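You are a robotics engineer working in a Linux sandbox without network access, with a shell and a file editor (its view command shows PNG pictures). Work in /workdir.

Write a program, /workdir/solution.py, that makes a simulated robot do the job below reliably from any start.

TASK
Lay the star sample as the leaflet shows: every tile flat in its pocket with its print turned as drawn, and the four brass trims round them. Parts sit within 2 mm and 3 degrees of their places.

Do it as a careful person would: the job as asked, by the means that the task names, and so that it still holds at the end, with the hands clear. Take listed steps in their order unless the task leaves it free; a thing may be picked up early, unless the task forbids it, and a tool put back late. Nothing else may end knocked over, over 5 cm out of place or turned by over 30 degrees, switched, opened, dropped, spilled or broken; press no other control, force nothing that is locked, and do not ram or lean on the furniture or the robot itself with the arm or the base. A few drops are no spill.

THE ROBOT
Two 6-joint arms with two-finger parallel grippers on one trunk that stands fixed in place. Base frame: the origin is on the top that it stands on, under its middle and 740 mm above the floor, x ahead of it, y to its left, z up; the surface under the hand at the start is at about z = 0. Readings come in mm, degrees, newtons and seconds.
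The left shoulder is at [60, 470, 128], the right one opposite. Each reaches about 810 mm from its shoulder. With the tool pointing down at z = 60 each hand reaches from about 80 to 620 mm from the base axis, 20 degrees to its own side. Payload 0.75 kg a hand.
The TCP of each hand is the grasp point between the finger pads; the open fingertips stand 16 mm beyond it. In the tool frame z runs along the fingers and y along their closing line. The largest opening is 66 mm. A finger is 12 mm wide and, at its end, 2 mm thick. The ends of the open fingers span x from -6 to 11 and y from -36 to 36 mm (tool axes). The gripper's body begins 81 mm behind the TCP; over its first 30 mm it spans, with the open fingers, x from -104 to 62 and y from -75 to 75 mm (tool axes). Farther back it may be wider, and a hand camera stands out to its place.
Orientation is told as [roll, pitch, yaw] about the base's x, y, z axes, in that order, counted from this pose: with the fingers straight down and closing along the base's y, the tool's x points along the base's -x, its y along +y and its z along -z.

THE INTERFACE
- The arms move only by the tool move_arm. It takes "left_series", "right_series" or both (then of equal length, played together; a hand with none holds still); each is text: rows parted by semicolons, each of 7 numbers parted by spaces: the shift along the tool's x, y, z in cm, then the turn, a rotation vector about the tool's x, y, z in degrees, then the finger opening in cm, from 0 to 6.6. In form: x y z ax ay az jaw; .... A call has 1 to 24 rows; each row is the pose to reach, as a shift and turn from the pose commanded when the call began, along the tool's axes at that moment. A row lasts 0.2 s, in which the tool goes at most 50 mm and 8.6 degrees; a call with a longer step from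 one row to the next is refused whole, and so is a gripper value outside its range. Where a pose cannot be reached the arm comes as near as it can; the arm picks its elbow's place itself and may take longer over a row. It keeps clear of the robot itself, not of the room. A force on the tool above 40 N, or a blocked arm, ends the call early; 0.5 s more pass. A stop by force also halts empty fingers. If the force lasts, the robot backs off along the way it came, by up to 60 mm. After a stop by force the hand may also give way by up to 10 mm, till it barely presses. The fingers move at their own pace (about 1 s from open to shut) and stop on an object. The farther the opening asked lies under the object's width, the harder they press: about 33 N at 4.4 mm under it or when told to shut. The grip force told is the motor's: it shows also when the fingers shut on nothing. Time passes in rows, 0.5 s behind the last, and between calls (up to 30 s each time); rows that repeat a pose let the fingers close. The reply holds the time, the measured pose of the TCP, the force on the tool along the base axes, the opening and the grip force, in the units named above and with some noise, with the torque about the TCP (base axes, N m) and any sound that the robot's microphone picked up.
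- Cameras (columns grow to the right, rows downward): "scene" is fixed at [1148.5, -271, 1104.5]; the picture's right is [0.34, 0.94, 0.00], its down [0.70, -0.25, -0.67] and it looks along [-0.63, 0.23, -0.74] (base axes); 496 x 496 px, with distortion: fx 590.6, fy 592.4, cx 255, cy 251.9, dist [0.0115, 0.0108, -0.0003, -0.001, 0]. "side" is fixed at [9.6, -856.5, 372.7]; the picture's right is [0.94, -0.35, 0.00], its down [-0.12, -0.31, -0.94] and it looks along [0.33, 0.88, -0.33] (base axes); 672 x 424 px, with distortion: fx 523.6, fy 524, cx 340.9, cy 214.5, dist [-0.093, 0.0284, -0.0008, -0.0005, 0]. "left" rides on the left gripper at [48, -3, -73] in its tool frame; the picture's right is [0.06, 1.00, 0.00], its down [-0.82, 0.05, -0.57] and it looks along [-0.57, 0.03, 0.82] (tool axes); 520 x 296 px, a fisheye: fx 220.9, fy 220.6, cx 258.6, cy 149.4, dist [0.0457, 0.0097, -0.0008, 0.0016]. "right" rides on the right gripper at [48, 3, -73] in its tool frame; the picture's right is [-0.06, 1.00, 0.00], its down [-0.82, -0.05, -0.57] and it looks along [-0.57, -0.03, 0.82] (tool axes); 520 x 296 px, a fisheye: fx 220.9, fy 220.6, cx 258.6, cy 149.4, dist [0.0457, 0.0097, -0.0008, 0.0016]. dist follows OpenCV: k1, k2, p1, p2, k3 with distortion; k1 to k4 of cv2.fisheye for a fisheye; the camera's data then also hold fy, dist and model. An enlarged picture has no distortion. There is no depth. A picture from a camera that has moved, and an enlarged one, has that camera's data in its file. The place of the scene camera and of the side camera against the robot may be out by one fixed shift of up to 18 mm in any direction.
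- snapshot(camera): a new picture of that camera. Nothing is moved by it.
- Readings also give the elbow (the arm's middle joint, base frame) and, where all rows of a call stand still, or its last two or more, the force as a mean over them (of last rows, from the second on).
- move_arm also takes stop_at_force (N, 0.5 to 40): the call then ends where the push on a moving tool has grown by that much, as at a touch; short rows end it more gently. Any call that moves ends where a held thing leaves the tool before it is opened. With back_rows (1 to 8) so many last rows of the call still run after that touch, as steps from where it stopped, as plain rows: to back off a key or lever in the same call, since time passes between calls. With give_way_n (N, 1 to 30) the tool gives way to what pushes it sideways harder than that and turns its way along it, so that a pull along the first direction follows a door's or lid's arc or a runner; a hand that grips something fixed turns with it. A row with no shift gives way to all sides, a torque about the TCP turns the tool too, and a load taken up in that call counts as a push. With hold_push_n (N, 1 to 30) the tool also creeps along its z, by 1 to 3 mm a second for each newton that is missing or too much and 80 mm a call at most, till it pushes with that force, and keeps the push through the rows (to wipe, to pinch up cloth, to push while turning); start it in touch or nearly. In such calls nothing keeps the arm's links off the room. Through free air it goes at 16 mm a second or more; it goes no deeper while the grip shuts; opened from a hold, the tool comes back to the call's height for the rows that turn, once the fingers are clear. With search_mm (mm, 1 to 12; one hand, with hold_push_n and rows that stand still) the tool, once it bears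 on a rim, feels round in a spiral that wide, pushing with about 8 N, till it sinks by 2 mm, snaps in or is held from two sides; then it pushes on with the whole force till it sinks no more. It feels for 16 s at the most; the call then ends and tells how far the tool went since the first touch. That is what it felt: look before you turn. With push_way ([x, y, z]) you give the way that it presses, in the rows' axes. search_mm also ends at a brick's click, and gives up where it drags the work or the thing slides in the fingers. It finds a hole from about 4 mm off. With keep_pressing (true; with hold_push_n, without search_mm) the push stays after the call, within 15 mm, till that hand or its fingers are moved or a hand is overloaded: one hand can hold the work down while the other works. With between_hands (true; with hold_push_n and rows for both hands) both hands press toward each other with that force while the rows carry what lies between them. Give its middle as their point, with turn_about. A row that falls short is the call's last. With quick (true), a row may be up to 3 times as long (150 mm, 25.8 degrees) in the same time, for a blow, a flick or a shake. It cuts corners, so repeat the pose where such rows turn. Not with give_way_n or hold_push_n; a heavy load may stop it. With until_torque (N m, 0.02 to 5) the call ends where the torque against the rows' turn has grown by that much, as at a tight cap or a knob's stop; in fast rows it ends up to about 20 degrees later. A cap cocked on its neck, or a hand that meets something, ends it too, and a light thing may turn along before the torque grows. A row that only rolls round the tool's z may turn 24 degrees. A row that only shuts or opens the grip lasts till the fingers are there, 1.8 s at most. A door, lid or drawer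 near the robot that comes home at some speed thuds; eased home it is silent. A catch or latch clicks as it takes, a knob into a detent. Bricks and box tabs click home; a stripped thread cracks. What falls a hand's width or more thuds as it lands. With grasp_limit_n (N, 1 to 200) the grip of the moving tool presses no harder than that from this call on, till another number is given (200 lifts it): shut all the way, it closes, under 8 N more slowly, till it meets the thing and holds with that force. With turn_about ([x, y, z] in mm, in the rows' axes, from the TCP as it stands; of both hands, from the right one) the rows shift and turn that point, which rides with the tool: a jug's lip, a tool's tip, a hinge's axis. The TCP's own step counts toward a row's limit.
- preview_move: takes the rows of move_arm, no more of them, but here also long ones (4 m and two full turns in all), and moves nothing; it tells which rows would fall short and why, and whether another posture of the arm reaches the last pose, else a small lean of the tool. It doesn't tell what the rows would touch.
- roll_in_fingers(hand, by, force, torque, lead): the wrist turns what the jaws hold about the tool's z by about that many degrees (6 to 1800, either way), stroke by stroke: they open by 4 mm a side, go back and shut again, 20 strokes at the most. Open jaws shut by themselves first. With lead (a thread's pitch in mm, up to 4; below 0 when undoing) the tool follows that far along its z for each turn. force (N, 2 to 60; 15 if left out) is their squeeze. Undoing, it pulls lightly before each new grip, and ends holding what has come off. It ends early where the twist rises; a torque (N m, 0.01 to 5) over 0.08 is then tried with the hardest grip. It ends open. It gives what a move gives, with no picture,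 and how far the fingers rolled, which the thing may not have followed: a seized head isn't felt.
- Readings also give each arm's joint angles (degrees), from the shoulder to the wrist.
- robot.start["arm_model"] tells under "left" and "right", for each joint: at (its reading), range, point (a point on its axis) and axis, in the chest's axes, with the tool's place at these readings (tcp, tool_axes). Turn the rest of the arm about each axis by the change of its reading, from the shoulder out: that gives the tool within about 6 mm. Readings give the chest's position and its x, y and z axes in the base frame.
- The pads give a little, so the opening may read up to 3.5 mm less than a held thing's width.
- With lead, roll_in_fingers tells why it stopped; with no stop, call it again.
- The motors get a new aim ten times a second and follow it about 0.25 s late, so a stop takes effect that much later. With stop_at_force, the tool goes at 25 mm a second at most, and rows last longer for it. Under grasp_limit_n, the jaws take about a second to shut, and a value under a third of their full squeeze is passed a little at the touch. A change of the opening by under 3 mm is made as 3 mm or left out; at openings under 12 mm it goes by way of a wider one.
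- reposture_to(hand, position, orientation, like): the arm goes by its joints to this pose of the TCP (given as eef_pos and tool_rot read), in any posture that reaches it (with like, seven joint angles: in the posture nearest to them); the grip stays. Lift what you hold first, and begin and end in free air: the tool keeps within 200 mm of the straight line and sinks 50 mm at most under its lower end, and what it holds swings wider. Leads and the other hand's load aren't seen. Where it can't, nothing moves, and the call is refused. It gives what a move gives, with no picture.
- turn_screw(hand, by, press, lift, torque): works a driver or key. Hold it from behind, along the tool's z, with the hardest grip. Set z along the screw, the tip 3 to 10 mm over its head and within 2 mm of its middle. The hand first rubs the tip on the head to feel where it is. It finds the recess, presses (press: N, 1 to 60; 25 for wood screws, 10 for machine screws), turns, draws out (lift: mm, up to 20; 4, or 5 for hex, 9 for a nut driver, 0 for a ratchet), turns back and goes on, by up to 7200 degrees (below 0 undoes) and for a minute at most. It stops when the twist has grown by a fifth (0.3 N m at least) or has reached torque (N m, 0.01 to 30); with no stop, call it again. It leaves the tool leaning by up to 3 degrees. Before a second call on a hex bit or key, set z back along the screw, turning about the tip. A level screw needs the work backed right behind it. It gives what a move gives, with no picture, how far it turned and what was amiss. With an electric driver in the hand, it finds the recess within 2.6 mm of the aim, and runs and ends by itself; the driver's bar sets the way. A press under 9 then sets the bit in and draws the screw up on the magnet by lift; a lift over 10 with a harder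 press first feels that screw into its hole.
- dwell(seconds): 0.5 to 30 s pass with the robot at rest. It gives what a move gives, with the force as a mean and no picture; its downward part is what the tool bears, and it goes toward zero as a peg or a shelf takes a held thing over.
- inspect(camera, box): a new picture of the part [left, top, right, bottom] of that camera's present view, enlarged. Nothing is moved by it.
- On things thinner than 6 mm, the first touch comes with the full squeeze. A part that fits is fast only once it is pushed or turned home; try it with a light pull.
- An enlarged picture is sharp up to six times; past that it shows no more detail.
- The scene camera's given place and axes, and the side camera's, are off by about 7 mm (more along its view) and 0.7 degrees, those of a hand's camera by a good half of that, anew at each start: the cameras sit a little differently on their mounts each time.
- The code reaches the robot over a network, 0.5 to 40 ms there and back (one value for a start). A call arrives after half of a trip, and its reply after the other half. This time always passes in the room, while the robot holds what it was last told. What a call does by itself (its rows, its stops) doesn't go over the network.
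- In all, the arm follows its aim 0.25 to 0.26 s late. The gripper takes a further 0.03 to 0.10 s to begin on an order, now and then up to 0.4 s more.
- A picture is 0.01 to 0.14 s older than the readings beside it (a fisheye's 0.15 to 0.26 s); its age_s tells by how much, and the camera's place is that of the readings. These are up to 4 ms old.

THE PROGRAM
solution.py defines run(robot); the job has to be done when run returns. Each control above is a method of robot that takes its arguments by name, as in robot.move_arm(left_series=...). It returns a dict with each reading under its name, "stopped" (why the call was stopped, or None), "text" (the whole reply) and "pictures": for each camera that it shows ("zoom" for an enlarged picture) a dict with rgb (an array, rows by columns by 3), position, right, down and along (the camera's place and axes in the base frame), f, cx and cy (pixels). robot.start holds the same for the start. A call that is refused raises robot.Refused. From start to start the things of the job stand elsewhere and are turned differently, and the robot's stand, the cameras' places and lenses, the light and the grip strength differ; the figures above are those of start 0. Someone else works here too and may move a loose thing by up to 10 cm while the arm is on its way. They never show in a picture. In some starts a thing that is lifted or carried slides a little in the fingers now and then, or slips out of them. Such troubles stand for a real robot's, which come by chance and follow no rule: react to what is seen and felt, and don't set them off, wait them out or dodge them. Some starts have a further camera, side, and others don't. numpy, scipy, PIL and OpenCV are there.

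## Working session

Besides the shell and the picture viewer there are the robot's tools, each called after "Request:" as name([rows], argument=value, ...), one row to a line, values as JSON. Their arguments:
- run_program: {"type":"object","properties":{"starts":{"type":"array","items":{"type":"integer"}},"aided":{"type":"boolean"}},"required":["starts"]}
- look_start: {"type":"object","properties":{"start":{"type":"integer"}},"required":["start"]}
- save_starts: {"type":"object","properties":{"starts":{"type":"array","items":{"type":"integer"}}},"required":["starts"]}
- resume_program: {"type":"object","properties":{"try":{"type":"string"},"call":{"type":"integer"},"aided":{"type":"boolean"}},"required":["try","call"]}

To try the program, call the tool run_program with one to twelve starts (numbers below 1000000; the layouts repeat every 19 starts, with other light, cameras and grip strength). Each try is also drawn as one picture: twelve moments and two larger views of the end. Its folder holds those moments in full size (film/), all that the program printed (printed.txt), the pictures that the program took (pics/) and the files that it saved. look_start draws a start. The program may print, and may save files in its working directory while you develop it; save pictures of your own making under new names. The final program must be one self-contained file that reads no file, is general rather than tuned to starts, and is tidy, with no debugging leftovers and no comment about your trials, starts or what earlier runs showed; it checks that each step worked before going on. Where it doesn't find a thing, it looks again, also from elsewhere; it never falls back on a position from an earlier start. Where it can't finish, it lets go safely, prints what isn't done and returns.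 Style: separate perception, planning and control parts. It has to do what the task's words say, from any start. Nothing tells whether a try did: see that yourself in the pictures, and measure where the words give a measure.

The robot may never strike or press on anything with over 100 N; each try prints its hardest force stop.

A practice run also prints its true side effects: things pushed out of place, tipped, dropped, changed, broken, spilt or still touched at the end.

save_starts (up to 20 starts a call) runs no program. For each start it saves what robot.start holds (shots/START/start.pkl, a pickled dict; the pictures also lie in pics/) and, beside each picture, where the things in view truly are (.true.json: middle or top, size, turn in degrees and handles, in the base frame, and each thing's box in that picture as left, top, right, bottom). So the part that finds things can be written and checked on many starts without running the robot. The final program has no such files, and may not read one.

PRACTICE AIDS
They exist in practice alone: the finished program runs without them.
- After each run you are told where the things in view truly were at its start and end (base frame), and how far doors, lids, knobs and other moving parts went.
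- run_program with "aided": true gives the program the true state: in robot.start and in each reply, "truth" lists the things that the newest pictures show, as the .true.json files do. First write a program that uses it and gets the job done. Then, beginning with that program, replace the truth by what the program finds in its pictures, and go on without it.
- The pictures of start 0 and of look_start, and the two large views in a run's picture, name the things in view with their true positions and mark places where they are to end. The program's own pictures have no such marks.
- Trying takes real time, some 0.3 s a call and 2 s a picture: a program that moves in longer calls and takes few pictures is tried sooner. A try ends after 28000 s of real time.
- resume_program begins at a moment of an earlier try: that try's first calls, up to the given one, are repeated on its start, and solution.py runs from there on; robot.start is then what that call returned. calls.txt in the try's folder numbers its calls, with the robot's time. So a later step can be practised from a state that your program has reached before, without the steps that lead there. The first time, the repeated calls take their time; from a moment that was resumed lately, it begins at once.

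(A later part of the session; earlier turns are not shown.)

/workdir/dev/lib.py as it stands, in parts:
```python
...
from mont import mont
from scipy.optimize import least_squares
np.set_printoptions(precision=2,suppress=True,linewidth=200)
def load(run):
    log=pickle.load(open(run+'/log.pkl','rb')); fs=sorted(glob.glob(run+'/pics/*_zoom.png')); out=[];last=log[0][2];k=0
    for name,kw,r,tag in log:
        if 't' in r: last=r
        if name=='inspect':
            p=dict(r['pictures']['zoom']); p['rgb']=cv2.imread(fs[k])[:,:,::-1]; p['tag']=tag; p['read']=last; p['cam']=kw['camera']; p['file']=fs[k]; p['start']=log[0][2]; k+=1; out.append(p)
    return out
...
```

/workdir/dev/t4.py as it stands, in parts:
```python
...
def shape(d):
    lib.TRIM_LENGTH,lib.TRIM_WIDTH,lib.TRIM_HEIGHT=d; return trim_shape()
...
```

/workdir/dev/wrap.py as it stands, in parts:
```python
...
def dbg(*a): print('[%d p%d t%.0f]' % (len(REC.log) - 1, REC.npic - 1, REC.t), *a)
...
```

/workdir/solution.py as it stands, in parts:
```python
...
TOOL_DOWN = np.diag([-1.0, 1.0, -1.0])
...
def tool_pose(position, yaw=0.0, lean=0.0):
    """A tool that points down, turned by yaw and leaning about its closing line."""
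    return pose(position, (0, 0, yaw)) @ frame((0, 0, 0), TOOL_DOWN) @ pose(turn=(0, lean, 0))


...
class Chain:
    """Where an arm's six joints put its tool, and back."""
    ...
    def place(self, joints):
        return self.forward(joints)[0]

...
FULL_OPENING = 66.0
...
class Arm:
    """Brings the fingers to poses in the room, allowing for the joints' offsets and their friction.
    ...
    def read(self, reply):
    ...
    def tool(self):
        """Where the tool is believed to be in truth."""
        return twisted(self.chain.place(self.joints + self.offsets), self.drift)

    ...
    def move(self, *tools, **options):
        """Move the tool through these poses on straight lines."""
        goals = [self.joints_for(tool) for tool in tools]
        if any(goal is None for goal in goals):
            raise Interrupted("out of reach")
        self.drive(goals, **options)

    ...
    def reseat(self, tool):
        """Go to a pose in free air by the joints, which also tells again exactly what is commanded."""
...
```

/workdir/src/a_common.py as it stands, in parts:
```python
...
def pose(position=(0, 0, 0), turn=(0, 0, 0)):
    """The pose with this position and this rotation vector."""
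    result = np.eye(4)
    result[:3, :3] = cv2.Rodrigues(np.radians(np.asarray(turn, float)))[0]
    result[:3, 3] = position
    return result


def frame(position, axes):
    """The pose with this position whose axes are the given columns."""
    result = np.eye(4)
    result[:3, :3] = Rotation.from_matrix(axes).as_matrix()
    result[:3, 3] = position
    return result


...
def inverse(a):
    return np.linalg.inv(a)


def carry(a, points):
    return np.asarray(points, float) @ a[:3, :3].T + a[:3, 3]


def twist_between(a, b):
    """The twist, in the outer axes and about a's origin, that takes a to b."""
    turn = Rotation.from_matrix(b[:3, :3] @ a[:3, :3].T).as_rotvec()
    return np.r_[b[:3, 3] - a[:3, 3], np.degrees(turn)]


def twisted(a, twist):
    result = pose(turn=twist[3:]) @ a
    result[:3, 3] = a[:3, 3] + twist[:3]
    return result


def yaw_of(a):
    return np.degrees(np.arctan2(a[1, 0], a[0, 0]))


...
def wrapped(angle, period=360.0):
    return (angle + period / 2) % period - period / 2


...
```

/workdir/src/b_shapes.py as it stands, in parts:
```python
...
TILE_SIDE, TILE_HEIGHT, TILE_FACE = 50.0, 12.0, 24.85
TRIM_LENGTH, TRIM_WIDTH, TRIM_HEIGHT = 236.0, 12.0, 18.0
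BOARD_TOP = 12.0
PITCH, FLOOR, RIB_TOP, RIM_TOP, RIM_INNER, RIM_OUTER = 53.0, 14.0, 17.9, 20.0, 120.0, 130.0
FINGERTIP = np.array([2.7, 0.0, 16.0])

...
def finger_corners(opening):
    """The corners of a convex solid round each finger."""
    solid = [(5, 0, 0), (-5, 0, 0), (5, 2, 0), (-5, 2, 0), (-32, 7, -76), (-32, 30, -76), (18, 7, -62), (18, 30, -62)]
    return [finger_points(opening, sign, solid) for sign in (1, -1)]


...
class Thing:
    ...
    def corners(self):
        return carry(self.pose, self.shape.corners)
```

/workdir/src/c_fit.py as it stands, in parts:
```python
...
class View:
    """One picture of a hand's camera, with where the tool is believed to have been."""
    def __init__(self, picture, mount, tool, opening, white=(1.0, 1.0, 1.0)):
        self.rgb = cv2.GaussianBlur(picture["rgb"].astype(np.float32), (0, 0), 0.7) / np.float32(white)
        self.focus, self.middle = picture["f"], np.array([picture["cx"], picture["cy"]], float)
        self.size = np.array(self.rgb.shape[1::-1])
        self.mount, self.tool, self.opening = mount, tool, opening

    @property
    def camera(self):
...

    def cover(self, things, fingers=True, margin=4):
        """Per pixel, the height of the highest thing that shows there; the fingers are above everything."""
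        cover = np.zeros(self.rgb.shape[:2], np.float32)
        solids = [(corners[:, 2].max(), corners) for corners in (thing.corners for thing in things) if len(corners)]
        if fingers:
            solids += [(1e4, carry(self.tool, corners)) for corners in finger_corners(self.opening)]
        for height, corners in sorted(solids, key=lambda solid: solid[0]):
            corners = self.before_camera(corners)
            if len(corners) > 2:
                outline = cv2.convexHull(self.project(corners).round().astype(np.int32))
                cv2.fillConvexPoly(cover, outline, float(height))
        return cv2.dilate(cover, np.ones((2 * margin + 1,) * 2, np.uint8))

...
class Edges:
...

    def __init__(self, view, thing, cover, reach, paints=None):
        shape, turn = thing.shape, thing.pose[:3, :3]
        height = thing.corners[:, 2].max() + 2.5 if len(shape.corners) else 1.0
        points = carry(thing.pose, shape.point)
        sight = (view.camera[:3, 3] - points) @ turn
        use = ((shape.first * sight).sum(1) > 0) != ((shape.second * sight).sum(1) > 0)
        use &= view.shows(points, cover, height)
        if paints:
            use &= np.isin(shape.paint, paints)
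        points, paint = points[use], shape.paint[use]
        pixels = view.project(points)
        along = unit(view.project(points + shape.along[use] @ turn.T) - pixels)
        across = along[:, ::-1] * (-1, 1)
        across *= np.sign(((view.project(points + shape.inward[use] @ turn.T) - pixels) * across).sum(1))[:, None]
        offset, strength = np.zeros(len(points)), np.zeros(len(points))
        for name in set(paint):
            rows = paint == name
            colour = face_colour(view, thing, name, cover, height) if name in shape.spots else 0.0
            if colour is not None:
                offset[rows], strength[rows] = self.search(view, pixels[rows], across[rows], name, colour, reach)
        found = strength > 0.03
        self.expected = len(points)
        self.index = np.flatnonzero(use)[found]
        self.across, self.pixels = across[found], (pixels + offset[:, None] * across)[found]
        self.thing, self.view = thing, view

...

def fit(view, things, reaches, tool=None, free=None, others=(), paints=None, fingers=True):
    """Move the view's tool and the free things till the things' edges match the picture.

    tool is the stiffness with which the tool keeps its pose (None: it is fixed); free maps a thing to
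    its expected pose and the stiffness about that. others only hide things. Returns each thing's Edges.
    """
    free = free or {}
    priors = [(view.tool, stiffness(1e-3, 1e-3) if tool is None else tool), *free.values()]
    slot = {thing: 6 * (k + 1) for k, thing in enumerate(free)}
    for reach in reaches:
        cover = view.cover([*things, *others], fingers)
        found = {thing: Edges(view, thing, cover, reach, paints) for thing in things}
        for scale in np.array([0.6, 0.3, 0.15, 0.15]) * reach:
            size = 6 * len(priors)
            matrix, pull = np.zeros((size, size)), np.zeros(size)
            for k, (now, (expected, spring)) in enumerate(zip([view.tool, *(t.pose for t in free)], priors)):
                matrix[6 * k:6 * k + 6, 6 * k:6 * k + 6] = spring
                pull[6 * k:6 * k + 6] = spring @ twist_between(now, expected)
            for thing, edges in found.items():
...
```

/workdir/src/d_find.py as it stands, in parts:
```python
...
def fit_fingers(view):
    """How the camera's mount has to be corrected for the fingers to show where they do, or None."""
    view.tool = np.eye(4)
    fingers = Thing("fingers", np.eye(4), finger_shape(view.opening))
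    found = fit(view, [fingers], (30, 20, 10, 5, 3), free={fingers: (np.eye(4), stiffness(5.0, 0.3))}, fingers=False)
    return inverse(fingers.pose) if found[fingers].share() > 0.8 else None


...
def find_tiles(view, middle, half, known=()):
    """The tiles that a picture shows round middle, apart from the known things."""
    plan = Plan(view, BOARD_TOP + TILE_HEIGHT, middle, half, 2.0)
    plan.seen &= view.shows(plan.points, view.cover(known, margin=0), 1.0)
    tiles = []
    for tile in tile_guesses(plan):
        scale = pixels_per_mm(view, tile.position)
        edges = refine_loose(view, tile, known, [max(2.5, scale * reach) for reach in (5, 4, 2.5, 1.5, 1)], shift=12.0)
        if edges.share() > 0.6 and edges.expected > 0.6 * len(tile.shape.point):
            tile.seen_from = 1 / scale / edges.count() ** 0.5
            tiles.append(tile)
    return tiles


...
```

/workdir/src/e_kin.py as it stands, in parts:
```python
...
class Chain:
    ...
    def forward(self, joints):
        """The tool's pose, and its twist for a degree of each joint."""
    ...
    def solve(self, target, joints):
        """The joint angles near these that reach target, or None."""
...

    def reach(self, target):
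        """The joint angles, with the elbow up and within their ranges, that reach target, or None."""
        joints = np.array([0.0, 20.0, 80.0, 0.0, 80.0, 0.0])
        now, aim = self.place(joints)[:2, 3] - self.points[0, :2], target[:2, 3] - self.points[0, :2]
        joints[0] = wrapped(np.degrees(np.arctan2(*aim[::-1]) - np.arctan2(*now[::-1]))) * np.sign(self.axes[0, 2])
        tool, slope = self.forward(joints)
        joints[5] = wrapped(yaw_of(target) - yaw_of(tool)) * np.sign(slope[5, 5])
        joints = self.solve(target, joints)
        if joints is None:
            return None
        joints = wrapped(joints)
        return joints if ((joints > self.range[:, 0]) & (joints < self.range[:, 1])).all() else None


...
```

View /workdir/view/a.png

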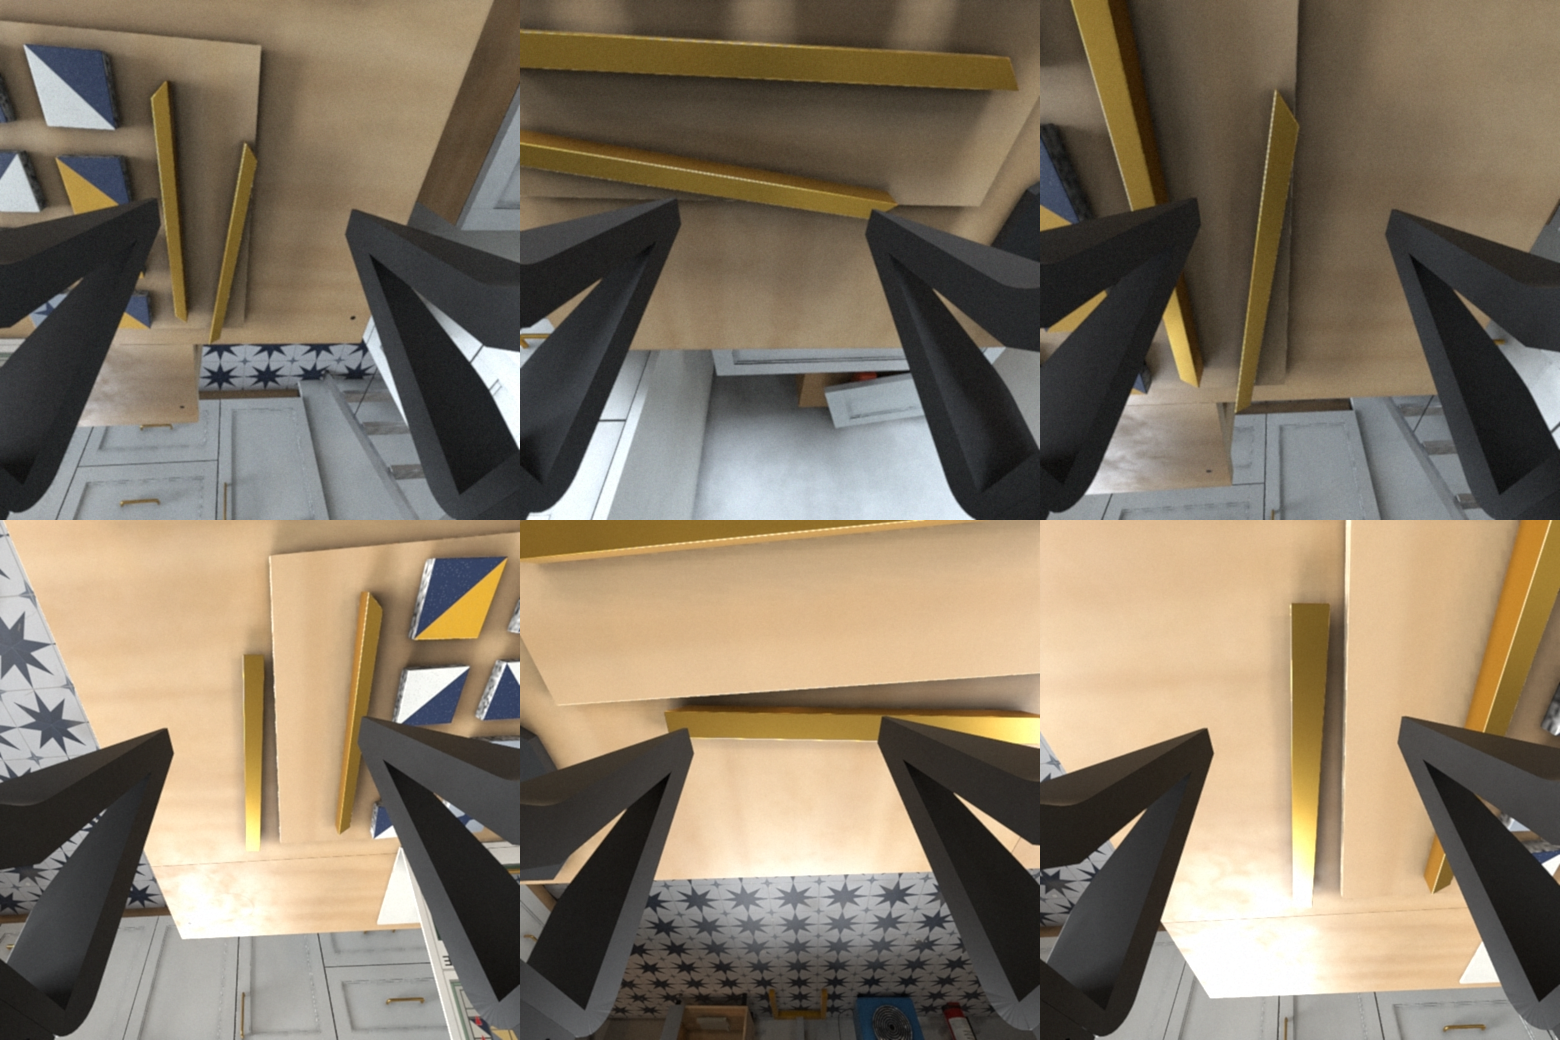

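```bash
cd /workdir; cat runs/013_start9/printed.txt | cut -c1-220; cat runs/011_start9/printed.txt | cut -c1-200 | head -50
```

```text
[19 p-1 t17] rot0.05 rms [0.02 0.04 0.06 0.04 0.1  0.02] J5-J3 [ 0.1 -0.2 -0.1 -0.   0.4  0.1 -0.3  0.   0.1 -0.  -0.   0.   0.1 -0.  -0.1 -0. ]
[35 p-1 t28] rot0.12 rms [0.02 0.05 0.1  0.02 0.14 0.06] J5-J3 [-0.1 -0.2  0.   0.5  0.1  0.  -0.5  0.1  0.1  0.   0.1 -0.   0.1 -0.2  0.   0.4]
[51 p-1 t40] rot0.25 rms [0.01 0.03 0.04 0.03 0.08 0.01] J5-J3 [-0.2  0.1  0.1  0.  -0.3 -0.1 -0.  -0.1  0.2  0.1  0.   0.1  0.   0.  -0.  -0. ]
[67 p-1 t51] rot0.45 rms [0.   0.01 0.06 0.   0.06 0.  ] J5-J3 [ 0.1  0.   0.   0.   0.   0.   0.   0.   0.   0.  -0.   0.   0.  -0.3 -0.1 -0.4]
[83 p-1 t63] rot0.7 rms [0.02 0.04 0.18 0.13 0.24 0.1 ] J5-J3 [-0.1  0.1 -0.1  0.1 -1.1  0.4  0.3 -0.1 -0.1  0.1  0.2 -0.2 -0.1 -0.5  0.5 -0.5]
[99 p-1 t75] rot1.2 rms [0.02 0.06 0.12 0.09 0.2  0.46] J5-J3 [ 0.1 -0.4  0.2  0.3  0.1  0.  -0.1  0.3 -0.  -0.6  0.6  0.3 -0.3  0.1 -0.1  0. ]
[115 p-1 t86] rot4 rms [0.03 0.05 0.13 0.08 0.23 3.19] J5-J3 [-0.  -0.8  0.2  0.9 -0.2  0.  -0.1 -0.4  0.3  0.  -0.1  0.1  0.2 -0.1 -0.1  0.1]
[131 p-1 t104] outback1.2 rms [0.02 0.06 0.22 0.13 0.25 0.15] J5-J3 [ 0.   0.2 -0.2  0.2 -0.  -0.4 -0.4  0.9  0.1 -0.5  1.  -0.1 -0.7  0.1 -0.4  0.5]
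[147 p-1 t122] hold1.2 rms [0.02 0.06 0.15 0.11 0.21 0.38] J5-J3 [-0.3 -0.1  0.7 -0.8  0.2 -0.   0.3 -0.1  0.2 -0.3  0.   0.5  0.1 -0.  -0.1  0. ]
[163 p-1 t162] ramp1.2 rms [0.01 0.07 0.18 0.09 0.3  0.3 ] J5-J3 [-0.4 -0.1 -0.3  0.2  0.2 -0.9  0.5 -0.1  0.3 -0.1  0.2 -0.6  0.8 -0.2 -0.6  0.3]
[179 p-1 t174] zero rms [0.01 0.03 0.06 0.03 0.05 0.03] J5-J3 [ 0.   0.1 -0.1  0.   0.1 -0.3  0.1  0.1  0.1  0.   0.   0.1  0.   0.   0.1 -0.2]
[195 p-1 t185] 0.01mm rms [0.01 0.03 0.05 0.01 0.04 0.01] J5-J3 [-0.3  0.1  0.  -0.   0.  -0.   0.   0.   0.   0.   0.   0.1  0.   0.   0.   0.1]
[211 p-1 t196] y1mm rms [0.01 0.04 0.08 0.02 0.11 0.03] J5-J3 [-0.2 -0.1 -0.1 -0.1 -0.1  0.   0.1 -0.2  0.1  0.6 -0.   0.1 -0.   0.1  0.   0. ]
[227 p-1 t208] y3mm rms [0.02 0.05 0.34 0.04 0.27 0.03] J5-J3 [-0.8  0.3 -0.5  0.6  0.1  0.  -1.5  0.2 -0.   0.7 -0.8  0.1 -0.   0.8 -0.1  0.2]
[243 p-1 t219] y6mm rms [0.07 0.08 0.93 0.04 0.67 0.07] J5-J3 [-2.5  2.  -0.9  1.2 -1.1  1.2 -1.   1.2 -2.1  2.  -0.9  1.3 -1.4  1.9 -2.   1.5]
cpu 1 s, sim 219 s, calls 244, pictures 0
[6 p0 t13] left grid [306.  75.   0.] 8.0 0.8229508196721311
[8 p1 t16] [ 2.26  2.51 -1.31  1.26  0.16 -2.52] 0.9283387622149837
[10 p2 t20] [ 0.08  0.31 -0.58  1.48  1.05  0.62] 0.8044943820224719
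[13 p3 t29] [ 2.04  4.12  2.2  -0.7   0.24 -0.09] 0.8664850136239782
[13 p3 t29] mount [ 0.44  0.26 -6.28 -0.05 -0.35 -0.03]
[17 p4 t39] right grid [330.  48.   0.] 4.0 0.7534766118836915
[19 p5 t42] [ 0.42  1.44  2.22  0.28  0.23 -0.3 ] 0.9319286871961102
[21 p6 t46] [-3.86 -3.2  -1.22 -0.45 -0.1   0.14] 0.9160997732426304
[24 p7 t55] [ 5.55  2.13 -1.53 -0.14  0.07 -0.08] 0.9184491978609626
[24 p7 t55] mount [-1.83 -4.12 -1.74  0.06 -0.08 -0.08]
[26 p7 t60] left [ 2.39  0.6  -0.74 -5.32 -2.76  2.3 ] [-0.1  -0.94 -0.73 -0.2   0.03 -0.18  0.19 -0.31 -0.16  0.19 -0.06  0.28]
[26 p7 t60] right [-1.01  0.03 -0.93  1.52  0.1  -3.47] [-0.24 -0.59 -0.78 -0.04 -0.23 -0.47  0.22 -0.41 -0.4   0.1   0.11  0.28]
[26 p7 t60] grid [333.2   56.48] 6.489380234895295
[26 p7 t60] [ 0.    0.26 -0.57 -0.06 -0.39  0.01]
[26 p7 t60] [-0.47  0.18 -0.3  -0.06 -0.38  0.05]
[26 p7 t60] [-0.39 -0.73 -0.51  0.4   0.29  0.03]
[26 p7 t60] [ 0.86  0.3   1.49 -0.39  0.26 -0.08]
[26 p7 t60] [ 0.65 -0.14 -0.71  0.12 -0.09 -0.1 ]
[26 p7 t60] [-0.52  0.28  1.61  0.47  0.07  0.15]
[26 p7 t60] [-0.25  0.22  0.36 -0.04 -0.02  0.  ]
[26 p7 t60] [ 0.17 -0.4  -0.95 -0.52  0.23 -0.02]
[27 p7 t64] arrive [ 1.47 -1.87  1.15 -0.18 -0.19  0.03]
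[36 p8 t76]    innov [-1.22 -0.73 -0.41 -0.3  -0.28  0.06] share 0.92 miss [  2.69  -1.14 -13.44   0.12   0.09  -0.03] calls 8 False
[45 p9 t86]    innov [ 0.79  0.94  0.02  0.18 -0.12 -0.09] share 0.95 miss [-0.3  -1.37  2.15 -0.22  0.06  0.05] calls 8 True
[46 p10 t86]    innov [-0.1   0.03  0.19 -0.1   0.02  0.02] share 0.93 miss [ 0.06  0.01  0.09  0.06 -0.06  0.09] calls 0 True
[48 p10 t91] arrive [-0.48 -2.48  0.29 -0.15 -0.18 -0.  ]
[57 p11 t102]    innov [ 0.58 -0.58 -0.02  0.03  0.03 -0.16] share 0.84 miss [ -1.07  -1.9  -14.69  -0.18  -0.22   0.15] calls 8 False
[66 p12 t112]    innov [-1.4   1.3   0.31  0.29  0.26  0.09] share 0.81 miss [ 1.16 -0.48 -1.34 -0.17 -0.2  -0.13] calls 8 False
[74 p13 t122]    innov [ 0.7  -1.4  -0.09 -0.36 -0.07  0.  ] share 0.76 miss [-0.91  0.79  0.66  0.19  0.16  0.01] calls 7 True
[76 p13 t126] arrive [-2.21  0.61 -2.31  0.57  0.31  0.24]
[85 p14 t137]    innov [ 0.35  0.5  -0.43  0.12 -0.23  0.02] share 0.93 miss [ -2.55   0.1  -16.89   0.45   0.54   0.22] calls 8 False
[94 p15 t148]    innov [-0.29  0.25 -0.07 -0.01  0.09  0.01] share 0.95 miss [ 0.91 -0.42 -1.16 -0.16 -0.29 -0.1 ] calls 8 False
[97 p16 t150]    innov [ 0.02 -0.18  0.29 -0.05 -0.01  0.04] share 0.95 miss [-0.55  0.89 -1.18  0.21  0.21 -0.03] calls 2 True
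[99 p16 t156] arrive [ 0.48  0.5  -0.03 -0.04 -0.16  0.11]
[108 p17 t168]    innov [ 1.19 -0.21 -0.22  0.71  0.33 -0.03] share 0.93 miss [ -0.71   0.71 -14.82  -0.74  -0.49   0.14] calls 8 True
[111 p18 t170]    innov [-0.37  0.    0.01  0.02  0.04 -0.  ] share 0.96 miss [ 0.46 -0.08  0.16 -0.15  0.   -0.13] calls 2 True
[112 p19 t170]    innov [ 0.23  0.02 -0.02 -0.01  0.01 -0.01] share 0.96 miss [-0.28  0.07  0.31 -0.06  0.18  0.21] calls 0 True
[115 p19 t180] arrive [ 0.14 -1.02 -0.6  -0.06  0.18 -0.28]
[124 p20 t191]    innov [-0.9   1.52  0.06 -0.94  0.37  0.02] share 0.95 miss [  1.04  -2.53 -15.66   0.88  -0.19  -0.3 ] calls 8 False
[131 p21 t199]    innov [ 0.27 -0.65  0.17 -0.13 -0.13  0.03] share 0.91 miss [0.41 0.11 0.81 0.06 0.03 0.08] calls 6 True
[133 p22 t201]    innov [ 0.34 -0.03 -0.17 -0.08 -0.13 -0.04] share 0.93 miss [-0.35  0.02  0.17  0.05  0.16 -0.  ] calls 1 True
[134 p22 t203] [-0.21 -1.87 -1.25 -0.21 -0.28 -0.17  0.25 -0.5  -0.16  0.13  0.05  0.17]
[137 p22 t212] arrive [-1.01  0.73  2.4   0.42 -0.18 -0.01]
[146 p23 t223]    innov [-0.47  0.56  0.62  0.33  0.18  0.08] share 0.96 miss [ -0.55   0.17 -13.22   0.08  -0.36  -0.08] calls 8 False
[155 p24 t234]    innov [ 0.22 -0.29  0.3  -0.3  -0.   -0.  ] share 0.95 miss [ 0.08  1.32  4.33  0.7  -0.08 -0.01] calls 8 False
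[158 p25 t236]    innov [ 0.76  1.3  -0.01  0.33 -0.16  0.02] share 0.94 miss [-0.07 -0.55  0.42 -0.23  0.02 -0.02] calls 2 True
[160 p25 t241] arrive [-0.85 -0.27  1.71  0.12 -0.06 -0.12]
[169 p26 t252]    innov [-0.8  -1.59 -1.66 -0.51  0.15 -0.04] share 0.92 miss [ -0.05   1.32 -11.62   0.63  -0.21  -0.08] calls 8 False
[178 p27 t263]    innov [-0.13 -0.13  0.06 -0.06  0.04  0.04] share 0.89 miss [ 0.83  1.06  1.41  0.3  -0.22 -0.05] calls 8 False
[183 p28 t268]    innov [ 0.07  0.3   0.04  0.04 -0.05  0.02] share 0.90 miss [-0.43 -0.62  0.07 -0.12  0.15  0.24] calls 4 True
```

```bash
cd /workdir/dev; cat > x3.py <<'E'
def experiment(robot):
    arm = Arm(robot, 'right'); left = Arm(robot, 'left'); left.reseat(tool_pose((260, 300, 240)))
    arm.reseat(tool_pose((*arm.tool[:2, 3], 240)))
    for z in (120, 200, 100, 180, 90): arm.move(tool_pose((300 + z / 10, -z / 5, z), 50))
    dbg(arm.lag.ravel(), arm.joints)
    def call(rows, **k):
        r = robot.move_arm(right_series='; '.join(' '.join('%.4f' % v for v in (*x, 6.6)) for x in rows), **k); arm.read(r); return arm.joints.copy()
    def series(name, rows, n=10, **k):
        for sign in (1, -1):
            q = [arm.joints.copy()] + [call(np.array(rows) * sign, **k) for i in range(n)]; d = np.diff(q, axis=0)
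            dbg(name, 'J123', np.abs(d[:, :3]).sum(0), 'J4', (100 * d[:, 3]).round().astype(int), 'J5', (100 * d[:, 4]).round().astype(int))
    s = 20 * np.radians(1)
    for a in (0.15, 0.4):
        series('about y %g' % a, [[0, 0, 0, 0, a, 0]], turn_about=[0, 0, -200])
        series('shift y %g' % a, [[s * a, 0, 0, 0, a, 0]])
        series('shift x %g' % a, [[0, -s * a, 0, a, 0, 0]])
    series('about y .8', [[0, 0, 0, 0, .8, 0]], turn_about=[0, 0, -200])
    series('shift y .8', [[s * .8, 0, 0, 0, .8, 0]])
    series('shift y .15 x3', [[s * .15, 0, 0, 0, .15, 0]] * 3)
    series('shift y .15 stop', [[s * .15, 0, 0, 0, .15, 0]], stop_at_force=30)
E
cat ../src/[a-z]_*.py x3.py wrap.py > ../solution.py
```

```text
(no output)
```

Request:
run_program(starts=[9])

```text
start 9: the program ran to its end; ended at 166 s after 207 calls; force stops 0; side effects: none; picture: runs/015_start9/film.png
truly, at the start (base frame, mm): tile setting grid middle [326.0, 56.0, 10.0], turned -173.0 degrees; point tile middle [235.0, 266.0, 18.0], turned 179.0 degrees; point tile middle [307.0, 265.0, 18.0], turned 0.0 degrees; point tile middle [379.0, 263.0, 18.0], turned 176.0 degrees; corner tile middle [451.0, 262.0, 18.0], turned 1.0 degrees; point tile middle [237.0, 344.0, 18.0], turned -91.0 degrees; centre tile middle [309.0, 343.0, 18.0], turned 91.0 degrees; centre tile middle [381.0, 341.0, 18.0], turned -177.0 degrees; centre tile middle [453.0, 340.0, 18.0], turned 87.0 degrees; point tile middle [232.0, -142.0, 18.0], turned 0.0 degrees; point tile middle [304.0, -142.0, 18.0], turned 89.0 degrees; corner tile middle [376.0, -142.0, 18.0], turned 178.0 degrees; corner tile middle [448.0, -142.0, 18.0], turned 92.0 degrees; centre tile middle [232.0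, -220.0, 18.0], turned 177.0 degrees; point tile middle [304.0, -220.0, 18.0], turned 180.0 degrees; corner tile middle [376.0, -220.0, 18.0], turned 87.0 degrees
truly, at the end (base frame, mm): tile setting grid middle [263.0, 62.0, 10.0], turned -179.0 degrees; point tile middle [235.0, 266.0, 18.0], turned 179.0 degrees; point tile middle [307.0, 265.0, 18.0], turned 0.0 degrees; point tile middle [379.0, 263.0, 18.0], turned 176.0 degrees; corner tile middle [451.0, 262.0, 18.0], turned 1.0 degrees; point tile middle [237.0, 344.0, 18.0], turned -91.0 degrees; centre tile middle [309.0, 343.0, 18.0], turned 91.0 degrees; centre tile middle [381.0, 341.0, 18.0], turned -177.0 degrees; centre tile middle [453.0, 340.0, 18.0], turned 87.0 degrees; point tile middle [232.0, -142.0, 18.0], turned 0.0 degrees; point tile middle [304.0, -142.0, 18.0], turned 89.0 degrees; corner tile middle [376.0, -142.0, 18.0], turned 178.0 degrees; corner tile middle [448.0, -142.0, 18.0], turned 92.0 degrees; centre tile middle [232.0, -220.0, 18.0], turned 177.0 degrees; point tile middle [304.0, -220.0, 18.0], turned 180.0 degrees; corner tile middle [376.0, -220.0, 18.0], turned 87.0 degrees
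  -2]
[37 p-1 t36] shift y 0.15 J123 [0.07 0.23 0.54] J4 [  2   0   0   0 -12   0   0  22   0   4] J5 [ 10   0   2  -2  44   0  -2  70   3 -38]
[47 p-1 t43] shift y 0.15 J123 [0.14 0.21 0.25] J4 [  0   0   0 -14  -8  10   0   2 -16 -10] J5 [ -2   0  -2 -17  11 -67  -4  12 -23   4]
[57 p-1 t50] shift x 0.15 J123 [0.05 0.31 0.56] J4 [  0   0   0 -58  -2   0   0 -58  -2   0] J5 [  0   2   0  16 -14   4   2  27 -13   0]
[67 p-1 t57] shift x 0.15 J123 [0.21 0.19 1.17] J4 [ 0  0 10  0  8 24  0 22 10 22] J5 [ 13  21  -2   1 -12 -36  -2 -60  -3   7]
[77 p-1 t64] about y 0.4 J123 [0.21 0.43 0.68] J4 [ 12  28  18 -10  22   9  12  -9  31   0] J5 [11 33 29 62 56 38  7 62 57 -2]
[87 p-1 t72] about y 0.4 J123 [0.19 0.29 0.53] J4 [  4 -21  -7 -14  -4 -24   8  10 -20 -24] J5 [  27   -6  -94  -19  -12  -67  -13 -103    5  -14]
[97 p-1 t79] shift y 0.4 J123 [0.13 0.32 0.58] J4 [28 -6  4 12 -8 12 20 -8 20 22] J5 [-15  75  20  11  60   8  43  66 -14  59]
[107 p-1 t86] shift y 0.4 J123 [0.19 0.47 0.69] J4 [ -8 -12   0 -26   0   4 -26  12 -28   6] J5 [ 12  -7 -95 -23   1 -83 -23 -47 -38 -18]
[117 p-1 t93] shift x 0.4 J123 [0.13 0.33 0.6 ] J4 [-18 -68   2 -66 -44 -22 -59 -10 -62 -52] J5 [-34  22  12  40  -5  -5   7   6   7  -5]
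[127 p-1 t100] shift x 0.4 J123 [0.3  0.32 0.73] J4 [22 10 80 28 20 72 10 61 22 54] J5 [  8  -4 -14 -26   7  -9  -2   0   5 -30]
[137 p-1 t107] about y .8 J123 [0.23 0.39 0.95] J4 [22 20 20 -6 26 23  6 23 30 -6] J5 [ 47 103  43  83  78  65  80  67  99  72]
[147 p-1 t115] about y .8 J123 [0.2  0.47 0.66] J4 [  5  -8 -17 -29 -32  -2 -20  -2 -34   4] J5 [ -19  -88  -92  -37 -105  -62  -96  -57  -64  -77]
[157 p-1 t122] shift y .8 J123 [0.25 0.23 0.53] J4 [-2 24 -6 37 19 11 18 -2 35 -2] J5 [-11 120  66  32  87 115  31  97  76  86]
[167 p-1 t129] shift y .8 J123 [0.21 0.38 0.81] J4 [  2 -20 -19 -16 -20 -10 -27   8 -30 -20] J5 [ -40  -99  -50  -81  -69  -55 -135  -67 -100  -49]
[177 p-1 t140] shift y .15 x3 J123 [0.06 0.17 0.44] J4 [-2  0 22  0  0  0 -8 14  0 -2] J5 [-13  -2  61   0   0  -2  57  23   5 -14]
[187 p-1 t152] shift y .15 x3 J123 [0.16 0.31 0.76] J4 [  8  -8   8   0 -22   8   0   0 -20   0] J5 [ -5  16 -15  22 -59 -12  -2   3 -49  -3]
[197 p-1 t159] shift y .15 stop J123 [0.19 0.32 0.87] J4 [-2  0 26 -6  0  2  0 10  0 14] J5 [-19  -4  31 -10  -4  54   0  -4   0  74]
[207 p-1 t166] shift y .15 stop J123 [0.11 0.5  1.14] J4 [  2 -24   8  -4  -8  -4   0   0   0   2] J5 [ 13  -4 -11 -23 -18 -33 -42  -1   1   9]
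cpu 0 s, sim 166 s, calls 208, pictures 0
```

```bash
cd /workdir/dev
cat > x3.py <<'E'
def experiment(robot):
    arm = Arm(robot, 'right'); left = Arm(robot, 'left'); left.reseat(tool_pose((260, 300, 240)))
    arm.reseat(tool_pose((*arm.tool[:2, 3], 240)))
    for z in (120, 200, 100, 180, 60): arm.move(tool_pose((300 + z / 10, -z / 5, z), 50))
    dbg(arm.lag.ravel(), arm.joints)
    c = arm.joints + arm.lag.mean(0)
    def call(c):
        T = arm.chain.place(c); like = arm.all_joints.copy(); like[Chain.JOINTS] = c
        a = Rotation.from_matrix(T[:3, :3] @ TOOL_DOWN).as_euler('xyz', degrees=True)
        r = robot.reposture_to(hand='right', position=T[:3, 3].tolist(), orientation=a.tolist(), like=like.tolist()); arm.read(r); call.text = r['text']; return arm.joints.copy()
    call(c); print(call.text[:600])
    for j, a in ((4, .12), (3, .12), (0, .08), (5, .15), (2, .15), (1, .25)):
        for sign in (1, -1):
            q = [arm.joints.copy()]
            for i in range(10): c[j] += sign * a; q.append(call(c))
            d = np.diff(q, axis=0); dbg('J%d' % (j + 1), sign * a, 'sum', np.abs(d).sum(0), (100 * d[:, j]).round().astype(int), 'lag %.2f' % (c - arm.joints)[j])
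        c[j] = arm.joints[j] + arm.lag.mean(0)[j]
E
cat ../src/[a-z]_*.py x3.py wrap.py > ../solution.py
```

```text
(no output)
```

Request:
run_program(starts=[9])

```text
start 9: the program ran to its end; ended at 101 s after 128 calls; force stops 0; side effects: none; picture: runs/016_start9/film.png
truly, at the start (base frame, mm): tile setting grid middle [326.0, 56.0, 10.0], turned -173.0 degrees; point tile middle [235.0, 266.0, 18.0], turned 179.0 degrees; point tile middle [307.0, 265.0, 18.0], turned 0.0 degrees; point tile middle [379.0, 263.0, 18.0], turned 176.0 degrees; corner tile middle [451.0, 262.0, 18.0], turned 1.0 degrees; point tile middle [237.0, 344.0, 18.0], turned -91.0 degrees; centre tile middle [309.0, 343.0, 18.0], turned 91.0 degrees; centre tile middle [381.0, 341.0, 18.0], turned -177.0 degrees; centre tile middle [453.0, 340.0, 18.0], turned 87.0 degrees; point tile middle [232.0, -142.0, 18.0], turned 0.0 degrees; point tile middle [304.0, -142.0, 18.0], turned 89.0 degrees; corner tile middle [376.0, -142.0, 18.0], turned 178.0 degrees; corner tile middle [448.0, -142.0, 18.0], turned 92.0 degrees; centre tile middle [232.0, -220.0, 18.0], turned 177.0 degrees; point tile middle [304.0, -220.0, 18.0], turned 180.0 degrees; corner tile middle [376.0, -220.0, 18.0], turned 87.0 degrees
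truly, at the end (base frame, mm): tile setting grid middle [326.0, 56.0, 10.0], turned -173.0 degrees; point tile middle [235.0, 266.0, 18.0], turned 179.0 degrees; point tile middle [307.0, 265.0, 18.0], turned 0.0 degrees; point tile middle [379.0, 263.0, 18.0], turned 176.0 degrees; corner tile middle [451.0, 262.0, 18.0], turned 1.0 degrees; point tile middle [237.0, 344.0, 18.0], turned -91.0 degrees; centre tile middle [309.0, 343.0, 18.0], turned 91.0 degrees; centre tile middle [381.0, 341.0, 18.0], turned -177.0 degrees; centre tile middle [453.0, 340.0, 18.0], turned 87.0 degrees; point tile middle [232.0, -142.0, 18.0], turned 0.0 degrees; point tile middle [304.0, -142.0, 18.0], turned 89.0 degrees; corner tile middle [376.0, -142.0, 18.0], turned 178.0 degrees; corner tile middle [448.0, -142.0, 18.0], turned 92.0 degrees; centre tile middle [232.0, -220.0, 18.0], turned 177.0 degrees; point tile middle [304.0, -220.0, 18.0], turned 180.0 degrees; corner tile middle [376.0, -220.0, 18.0], turned 87.0 degrees
[7 p-1 t14] [-0.1  -1.   -0.71 -0.04 -0.1  -0.14  0.27 -0.56 -0.24  0.01  0.1   0.28] [61.8  37.6  66.67  0.18 76.03 11.41]
t: 15.2
left_eef_pos: [259.3, 299.3, 234.3]
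left_tool_rot: [0.8, 0.9, 0.2]
left_contact_force: [0.5, -2.0, 1.3]
left_moment: [0.03, 0.04, 0.01]
left_grip_width: 65.9
left_grasp_force: 0.0
left_joint angles: [40.6, -17.5, 0.0, 107.1, 0.0, 91.6, 40.7]
left_elbow: [35.1, 492.0, 432.0]
right_eef_pos: [305.5, -11.1, 55.1]
right_tool_rot: [0.1, 0.1, 50.3]
right_contact_force: [1.1, 1.6, 0.0]
right_moment: [-0.05, 0.0, 0.01]
right_grip_width: 65.9
right_grasp_force: 0.1
right_joint angles: [61.8, 37.6, 0.0, 66.9, 0.1, 75.7, 11.4]
right_elbow: [169.2, -267.1, 330.0]
chest position: [-0.0, -0.1, 128.0]
[18 p-1 t22] J5 0.12 sum [0.13 0.35 0.57 0.74 1.85 0.3 ] [ 31   0  26  -1  46   0 -12  -4  49 -17] lag 0.31
[28 p-1 t29] J5 -0.12 sum [0.13 0.29 0.51 0.44 1.08 0.23] [  2   0   0  11 -16   7 -70  -1  -2   0] lag -0.21
[38 p-1 t37] J4 0.12 sum [0.1  0.22 0.44 0.95 0.67 0.15] [ 0 -2  0  2  0 69 -2  0 10 10] lag 0.25
[48 p-1 t44] J4 -0.12 sum [0.12 0.33 0.52 0.83 0.36 0.28] [  0   0   0 -20   0 -10 -12 -10 -10 -20] lag -0.12
[58 p-1 t51] J1 0.08 sum [0.47 0.19 0.33 0.32 0.23 0.28] [ 0  0  1  1 21 10  9  1  2  2] lag 0.37
[68 p-1 t58] J1 -0.08 sum [0.1  0.18 0.39 0.22 0.34 0.34] [ 0  1  0  0  0  0  1 -6  0 -1] lag -0.38
[78 p-1 t65] J6 0.15 sum [0.12 0.19 0.35 0.43 0.73 1.21] [-4  1 39 -2  1 18  1  0 57  0] lag 0.41
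[88 p-1 t72] J6 -0.15 sum [0.08 0.14 0.28 0.51 0.24 1.24] [ -3   7   0   1 -22   0   0   0 -82 -10] lag -0.00
[98 p-1 t79] J3 0.15 sum [0.14 0.18 1.67 0.57 2.5  0.26] [ 0 27 50 -2  0  0 39 20  2 27] lag -0.43
[108 p-1 t86] J3 -0.15 sum [0.18 0.32 1.44 0.44 1.15 0.24] [  9  -5  -6 -34   2 -16 -10 -28  -6 -28] lag -0.71
[118 p-1 t94] J2 0.25 sum [0.13 1.88 0.57 0.35 1.82 0.16] [ 6  9  7 24 20 12 14 44 31 20] lag -0.41
[128 p-1 t101] J2 -0.25 sum [0.17 1.03 0.71 0.28 1.14 0.42] [ -3   6   4  -4  -3  -5  -1 -15 -37 -25] lag -2.08
cpu 0 s, sim 101 s, calls 129, pictures 0
```

```bash
cd /workdir; cp -r src dev/src_v0; python3 - <<'E'
import re
def sub(f,a,b,n=1):
    s=open(f).read(); assert a in s,(f,a); open(f,'w').write(s.replace(a,b) if n==0 else s.replace(a,b,n))
f='src/a_common.py'
sub(f,"from scipy.optimize import least_squares","from scipy.optimize import least_squares, linear_sum_assignment")
sub(f,"def yaw_of(a):","def raised(a, height):\n    return pose((0, 0, height)) @ a\n\n\ndef yaw_of(a):")
f='src/b_shapes.py'
sub(f,"236.0, 12.0, 18.0","234.0, 10.0, 20.0")
sub(f,'''        return carry(self.pose, self.shape.corners)
''','''        return carry(self.pose, self.shape.corners)

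    @property
    def top(self):
        return self.corners[:, 2].max()

    def distance(self, points):
        """How far the nearest of the points is from the box round this thing."""
        local, corners = carry(inverse(self.pose), points), self.shape.corners
        return np.linalg.norm(local - np.clip(local, corners.min(0), corners.max(0)), axis=1).min()
''')
f='src/c_fit.py'
sub(f,'''        self.mount, self.tool, self.opening = mount, tool, opening
''','''        self.mount, self.tool, self.opening = mount, tool, opening
        self.riders = finger_corners(opening)
''')
sub(f,'''    def cover(self, things, fingers=True, margin=4):
        """Per pixel, the height of the highest thing that shows there; the fingers are above everything."""''','''    def cover(self, things, margin=4):
        """Per pixel, the height of the highest thing that shows there; what rides on the tool is above all."""''')
sub(f,'''        if fingers:
            solids += [(1e4, carry(self.tool, corners)) for corners in finger_corners(self.opening)]
''','''        solids += [(1e4, carry(self.tool, corners)) for corners in self.riders]
''')
sub(f,"paints=None, fingers=True):","paints=None):")
sub(f,"view.cover([*things, *others], fingers)","view.cover([*things, *others])")
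sub(f,"height = thing.corners[:, 2].max() + 2.5 if","height = thing.top + 2.5 if")
f='src/d_find.py'
sub(f,"    view.tool = np.eye(4)\n","    view.tool, view.riders = np.eye(4), []\n")
sub(f,", fingers=False)",")")
sub(f,"            tile.seen_from = 1 / scale / edges.count() ** 0.5\n","")
sub('dev/lib.py',"def load(run):","def load(run):\n    run=run if os.path.isdir(run) else glob.glob('/workdir/runs/'+run)[0]")
E
cat > src/g_arm.py <<'E'
# ======================================================================================================
# Control: one soft arm and its camera
# ======================================================================================================

WIDE, CLOSE = (112, 0, 408, 296), (150, 0, 370, 220)


class Mishap(Exception):
    """A step did not go as planned: the hand met something, lost its load, or a thing was not where expected."""


class Arm:
    """Brings the fingers to poses in the room, allowing for the joints' offsets, sag and friction.

    A joint only follows once its command is some way ahead. The middle (sag) and the half width (slack) of
    that dead band are learned from every move, and the commands lead the joints by them.
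    """

    def __init__(self, robot, side):
        self.robot, self.side, self.outward = robot, side, 1 if side == "left" else -1
        self.chain = Chain(robot.start, side)
        self.offsets, self.drift = np.zeros(6), np.zeros(6)
        self.sag, self.slack = np.array([0, -0.7, -0.3, 0, 0, 0]), np.array([0.25, 0.5, 0.25, 0.15, 0.15, 0.25])
        self.mounts, self.mount_error, self.white = {}, np.eye(4), np.ones(3)
        self.opening, self.held, self.hold = FULL_OPENING, None, None
        self.read(robot.start)
        self.command = self.reading

    def read(self, reply):
        def value(name):
            return np.array(reply[f"{self.side}_{name}"], float)
        axes = Rotation.from_euler("xyz", value("tool_rot"), degrees=True).as_matrix() @ TOOL_DOWN
        self.reading, self.all_joints = frame(value("eef_pos"), axes), value("joint angles")
        joints = self.chain.solve(self.reading, self.all_joints[Chain.JOINTS])
        self.joints = self.all_joints[Chain.JOINTS] if joints is None else joints
        self.width, self.force = float(value("grip_width")), value("contact_force")

    @property
    def tool(self):
        """Where the tool is believed to be in truth."""
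        return twisted(self.chain.place(self.joints + self.offsets), self.drift)

    def locate(self, tool):
        """Take it that the tool is now at this pose."""
        self.drift = twist_between(self.chain.place(self.joints + self.offsets), tool)

    def joints_for(self, tool):
        joints = self.chain.reach(twisted(tool, -self.drift), self.offsets)
        if joints is None:
            raise Mishap("a pose is out of reach")
        return joints

    def look(self, box=WIDE):
        picture = self.robot.inspect(camera=self.side, box=list(box))["pictures"]["zoom"]
        if box not in self.mounts:
            axes = np.transpose([picture["right"], picture["down"], picture["along"]])
            self.mounts[box] = inverse(self.reading) @ frame(picture["position"], axes)
            self.mounts[box][:3, 3] = next(iter(self.mounts.values()))[:3, 3]
        return View(picture, self.mount_error @ self.mounts[box], self.tool, self.width, self.white)

    def send(self, poses, **options):
        """Command these poses, one row each."""
        for first in range(0, len(poses), 24):
            part, back = poses[first:first + 24], inverse(self.command)
            twists = [twist_between(np.eye(4), back @ each) for each in part]
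            rows = "; ".join(" ".join(f"{v:.4f}" for v in (*t[:3] / 10, *t[3:], self.opening / 10)) for t in twists)
            reply = self.robot.move_arm(**{f"{self.side}_series": rows}, **options)
            self.read(reply)
            self.command = part[-1]
            if reply["stopped"]:
                self.command = self.chain.place(self.joints + self.sag)
                raise Mishap(reply["stopped"])

    def learn(self, goal, way, rate):
        """Correct the dead bands by how far the joints that were led this way fell short of their goal."""
        short = np.clip(goal - self.joints, -1.0, 1.0) * np.abs(way)
        self.sag += rate * short
        self.slack = np.clip(self.slack + 0.3 * rate * short * way, 0.05, 1.2)

    def move(self, *tools, pace=30.0, **options):
        """Move the tool through these poses on straight lines."""
        path, way, rows = [self.joints], np.zeros(6), []
        for tool in tools:
            path += self.chain.line(path[-1], self.joints_for(tool), pace)
        for before, after in zip(path, path[1:]):
            way = np.where(np.abs(after - before) > 0.01, np.sign(after - before), way)
            rows += [self.chain.place(joints + self.sag + way * self.slack)
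                     for joints in ([after] if rows else [before, after])]
        self.send([*rows, rows[-1], self.chain.place(path[-1] + self.sag)], **options)
        self.learn(path[-1], way, 0.5)

    def miss(self, tool, point):
        """The twist that a point of the tool still has to make."""
        return twist_between(self.tool @ pose(point), tool @ pose(point))

    def nudge(self, tool, tolerance, point):
        """One small step toward a pose; the two stiff joints at the shoulder stay still if the rest will do."""
        miss = self.miss(tool, point)
        now, slope = self.chain.forward(self.joints + self.offsets)
        slope[:3] += np.radians(np.cross(slope[3:].T, now[:3, :3] @ point)).T
        step = np.r_[0, 0, np.linalg.lstsq(slope[:, 2:] / tolerance[:, None], miss / tolerance, rcond=None)[0]]
        if (np.abs(miss - slope @ step) > 0.8 * tolerance).any():
            return self.move(raised(tool, np.clip(-miss[2], 0.0, 3.0)), pace=10.0)
        way, goal = np.clip(step / 0.25, -1, 1), self.joints + step
        shares = [0.3, 0.6, 0.9, 1, 1] if np.abs(step).max() > 1 else [1, 1]
        self.send([self.chain.place(self.joints + share * step + self.sag + way * self.slack) for share in shares])
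        self.learn(goal, way, 0.35)

    def grip(self, opening, **options):
        self.opening = opening
        self.send([self.command], **options)

    def reseat(self, tool):
        """Go to a pose in free air by the joints, which also tells again exactly what is commanded."""
        goal = self.joints_for(tool) + self.sag
        self.command = self.chain.place(goal)
        like = self.all_joints.copy()
        like[Chain.JOINTS] = goal
        angles = Rotation.from_matrix(self.command[:3, :3] @ TOOL_DOWN).as_euler("xyz", degrees=True)
        self.read(self.robot.reposture_to(hand=self.side, position=self.command[:3, 3].tolist(),
                                          orientation=angles.tolist(), like=like.tolist()))


E
python3 - <<'E'
def sub(f,a,b,n=1):
    s=open(f).read(); assert a in s,(f,a); open(f,'w').write(s.replace(a,b) if n==0 else s.replace(a,b,n))
f='/workdir/src/e_kin.py'
sub(f,'''    def reach(self, target):
        """The joint angles, with the elbow up and within their ranges, that reach target, or None."""''','''    def reach(self, target, offsets):
        """The joint readings, with the elbow up and within their ranges, that reach target, or None."""''')
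sub(f,'''        joints = wrapped(joints)
        return joints if ((joints > self.range[:, 0]) & (joints < self.range[:, 1])).all() else None
''','''        joints = wrapped(joints - offsets)
        return joints if ((joints > self.range[:, 0]) & (joints < self.range[:, 1])).all() else None

    def line(self, start, end, pace):
        """The joint angles along a straight way that begins and ends gently, at most pace mm apart."""
        a, b = self.place(start), self.place(end)
        turn = max(np.abs(end - start)[[0, 5]].sum(), np.linalg.norm(twist_between(a, b)[3:]))
        count = int(max(np.linalg.norm(b[:3, 3] - a[:3, 3]) / pace, turn / 7.0)) + 1
        speeds = np.r_[0.5, np.ones(count - 1), 0.4, 0.1] if count > 1 else np.ones(1)
        path = []
        for share in np.cumsum(speeds) / speeds.sum():
            between = start + share * (end - start)
            tool = self.place(between)
            tool[:3, 3] = a[:3, 3] + share * (b[:3, 3] - a[:3, 3])
            joints = self.solve(tool, between)
            path.append(between if joints is None else joints)
        return path
''')
sub('/workdir/src/b_shapes.py',"FINGERTIP = np.array([2.7, 0.0, 16.0])","FINGERTIP, FULL_OPENING = np.array([2.7, 0.0, 16.0]), 66.0")
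E
cd dev; python3 - <<'E'
from lib import *
s=pickle.load(open('/workdir/shots/1/start.pkl','rb')); ch=Chain(s,'left'); print(ch.range.T, ch.points, ch.axes)
for r in (200,250,300,400,500,540,560,580,590):
    t=time.time(); print(r, ch.reach(tool_pose((60+r,470,43)),np.zeros(6)), ch.reach(tool_pose((60+r,470,76)),np.zeros(6)), round(time.time()-t,3))
E
```

```text
[[-175. -104.    2. -175. -105. -175.]
 [ 175.   70.  178.  175.  126.  175.]] [[ 59.9 470.   79.9]
 [ 59.9 470.  127.9]
 [168.9 321.3 372. ]
 [286.2 161.3 397.4]
 [344.8  81.3 410.2]
 [343.3  83.4 305.4]] [[ 0.    0.   -1.  ]
 [ 0.81  0.59  0.  ]
 [ 0.81  0.59  0.  ]
 [-0.59  0.8  -0.13]
 [ 0.81  0.59 -0.  ]
 [ 0.02 -0.02  1.  ]]
200 [  0.   -17.32 146.45  -0.    50.91  -0.04] [  0.   -22.18 142.73  -0.    59.49  -0.04] 0.004
250 [  0.    -7.76 137.18  -0.    50.62  -0.04] [  0.   -12.12 133.91  -0.    58.26  -0.04] 0.003
300 [  0.     0.77 127.15  -0.    52.12  -0.04] [  0.    -3.08 124.18  -0.    58.94  -0.04] 0.003
400 [ -0.    16.76 104.41  -0.    58.87  -0.04] [ -0.    13.83 101.7   -0.    64.51  -0.04] 0.002
500 [-0.   34.09 75.44 -0.   70.51 -0.04] [-0.   32.06 72.39 -0.   75.59 -0.04] 0.002
540 [-0.   42.75 59.79 -0.   77.51 -0.04] [-0.   41.28 56.07 -0.   82.69 -0.04] 0.002
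560 [-0.   48.1  49.81 -0.   82.14 -0.04] [-0.   47.16 45.23 -0.   87.65 -0.04] 0.002
580 [-0.   55.18 36.27 -0.   88.59 -0.04] [-0.   55.77 28.82 -0.   95.45 -0.04] 0.003
590 [-0.   60.77 25.35 -0.   93.92 -0.04] None 0.009
```

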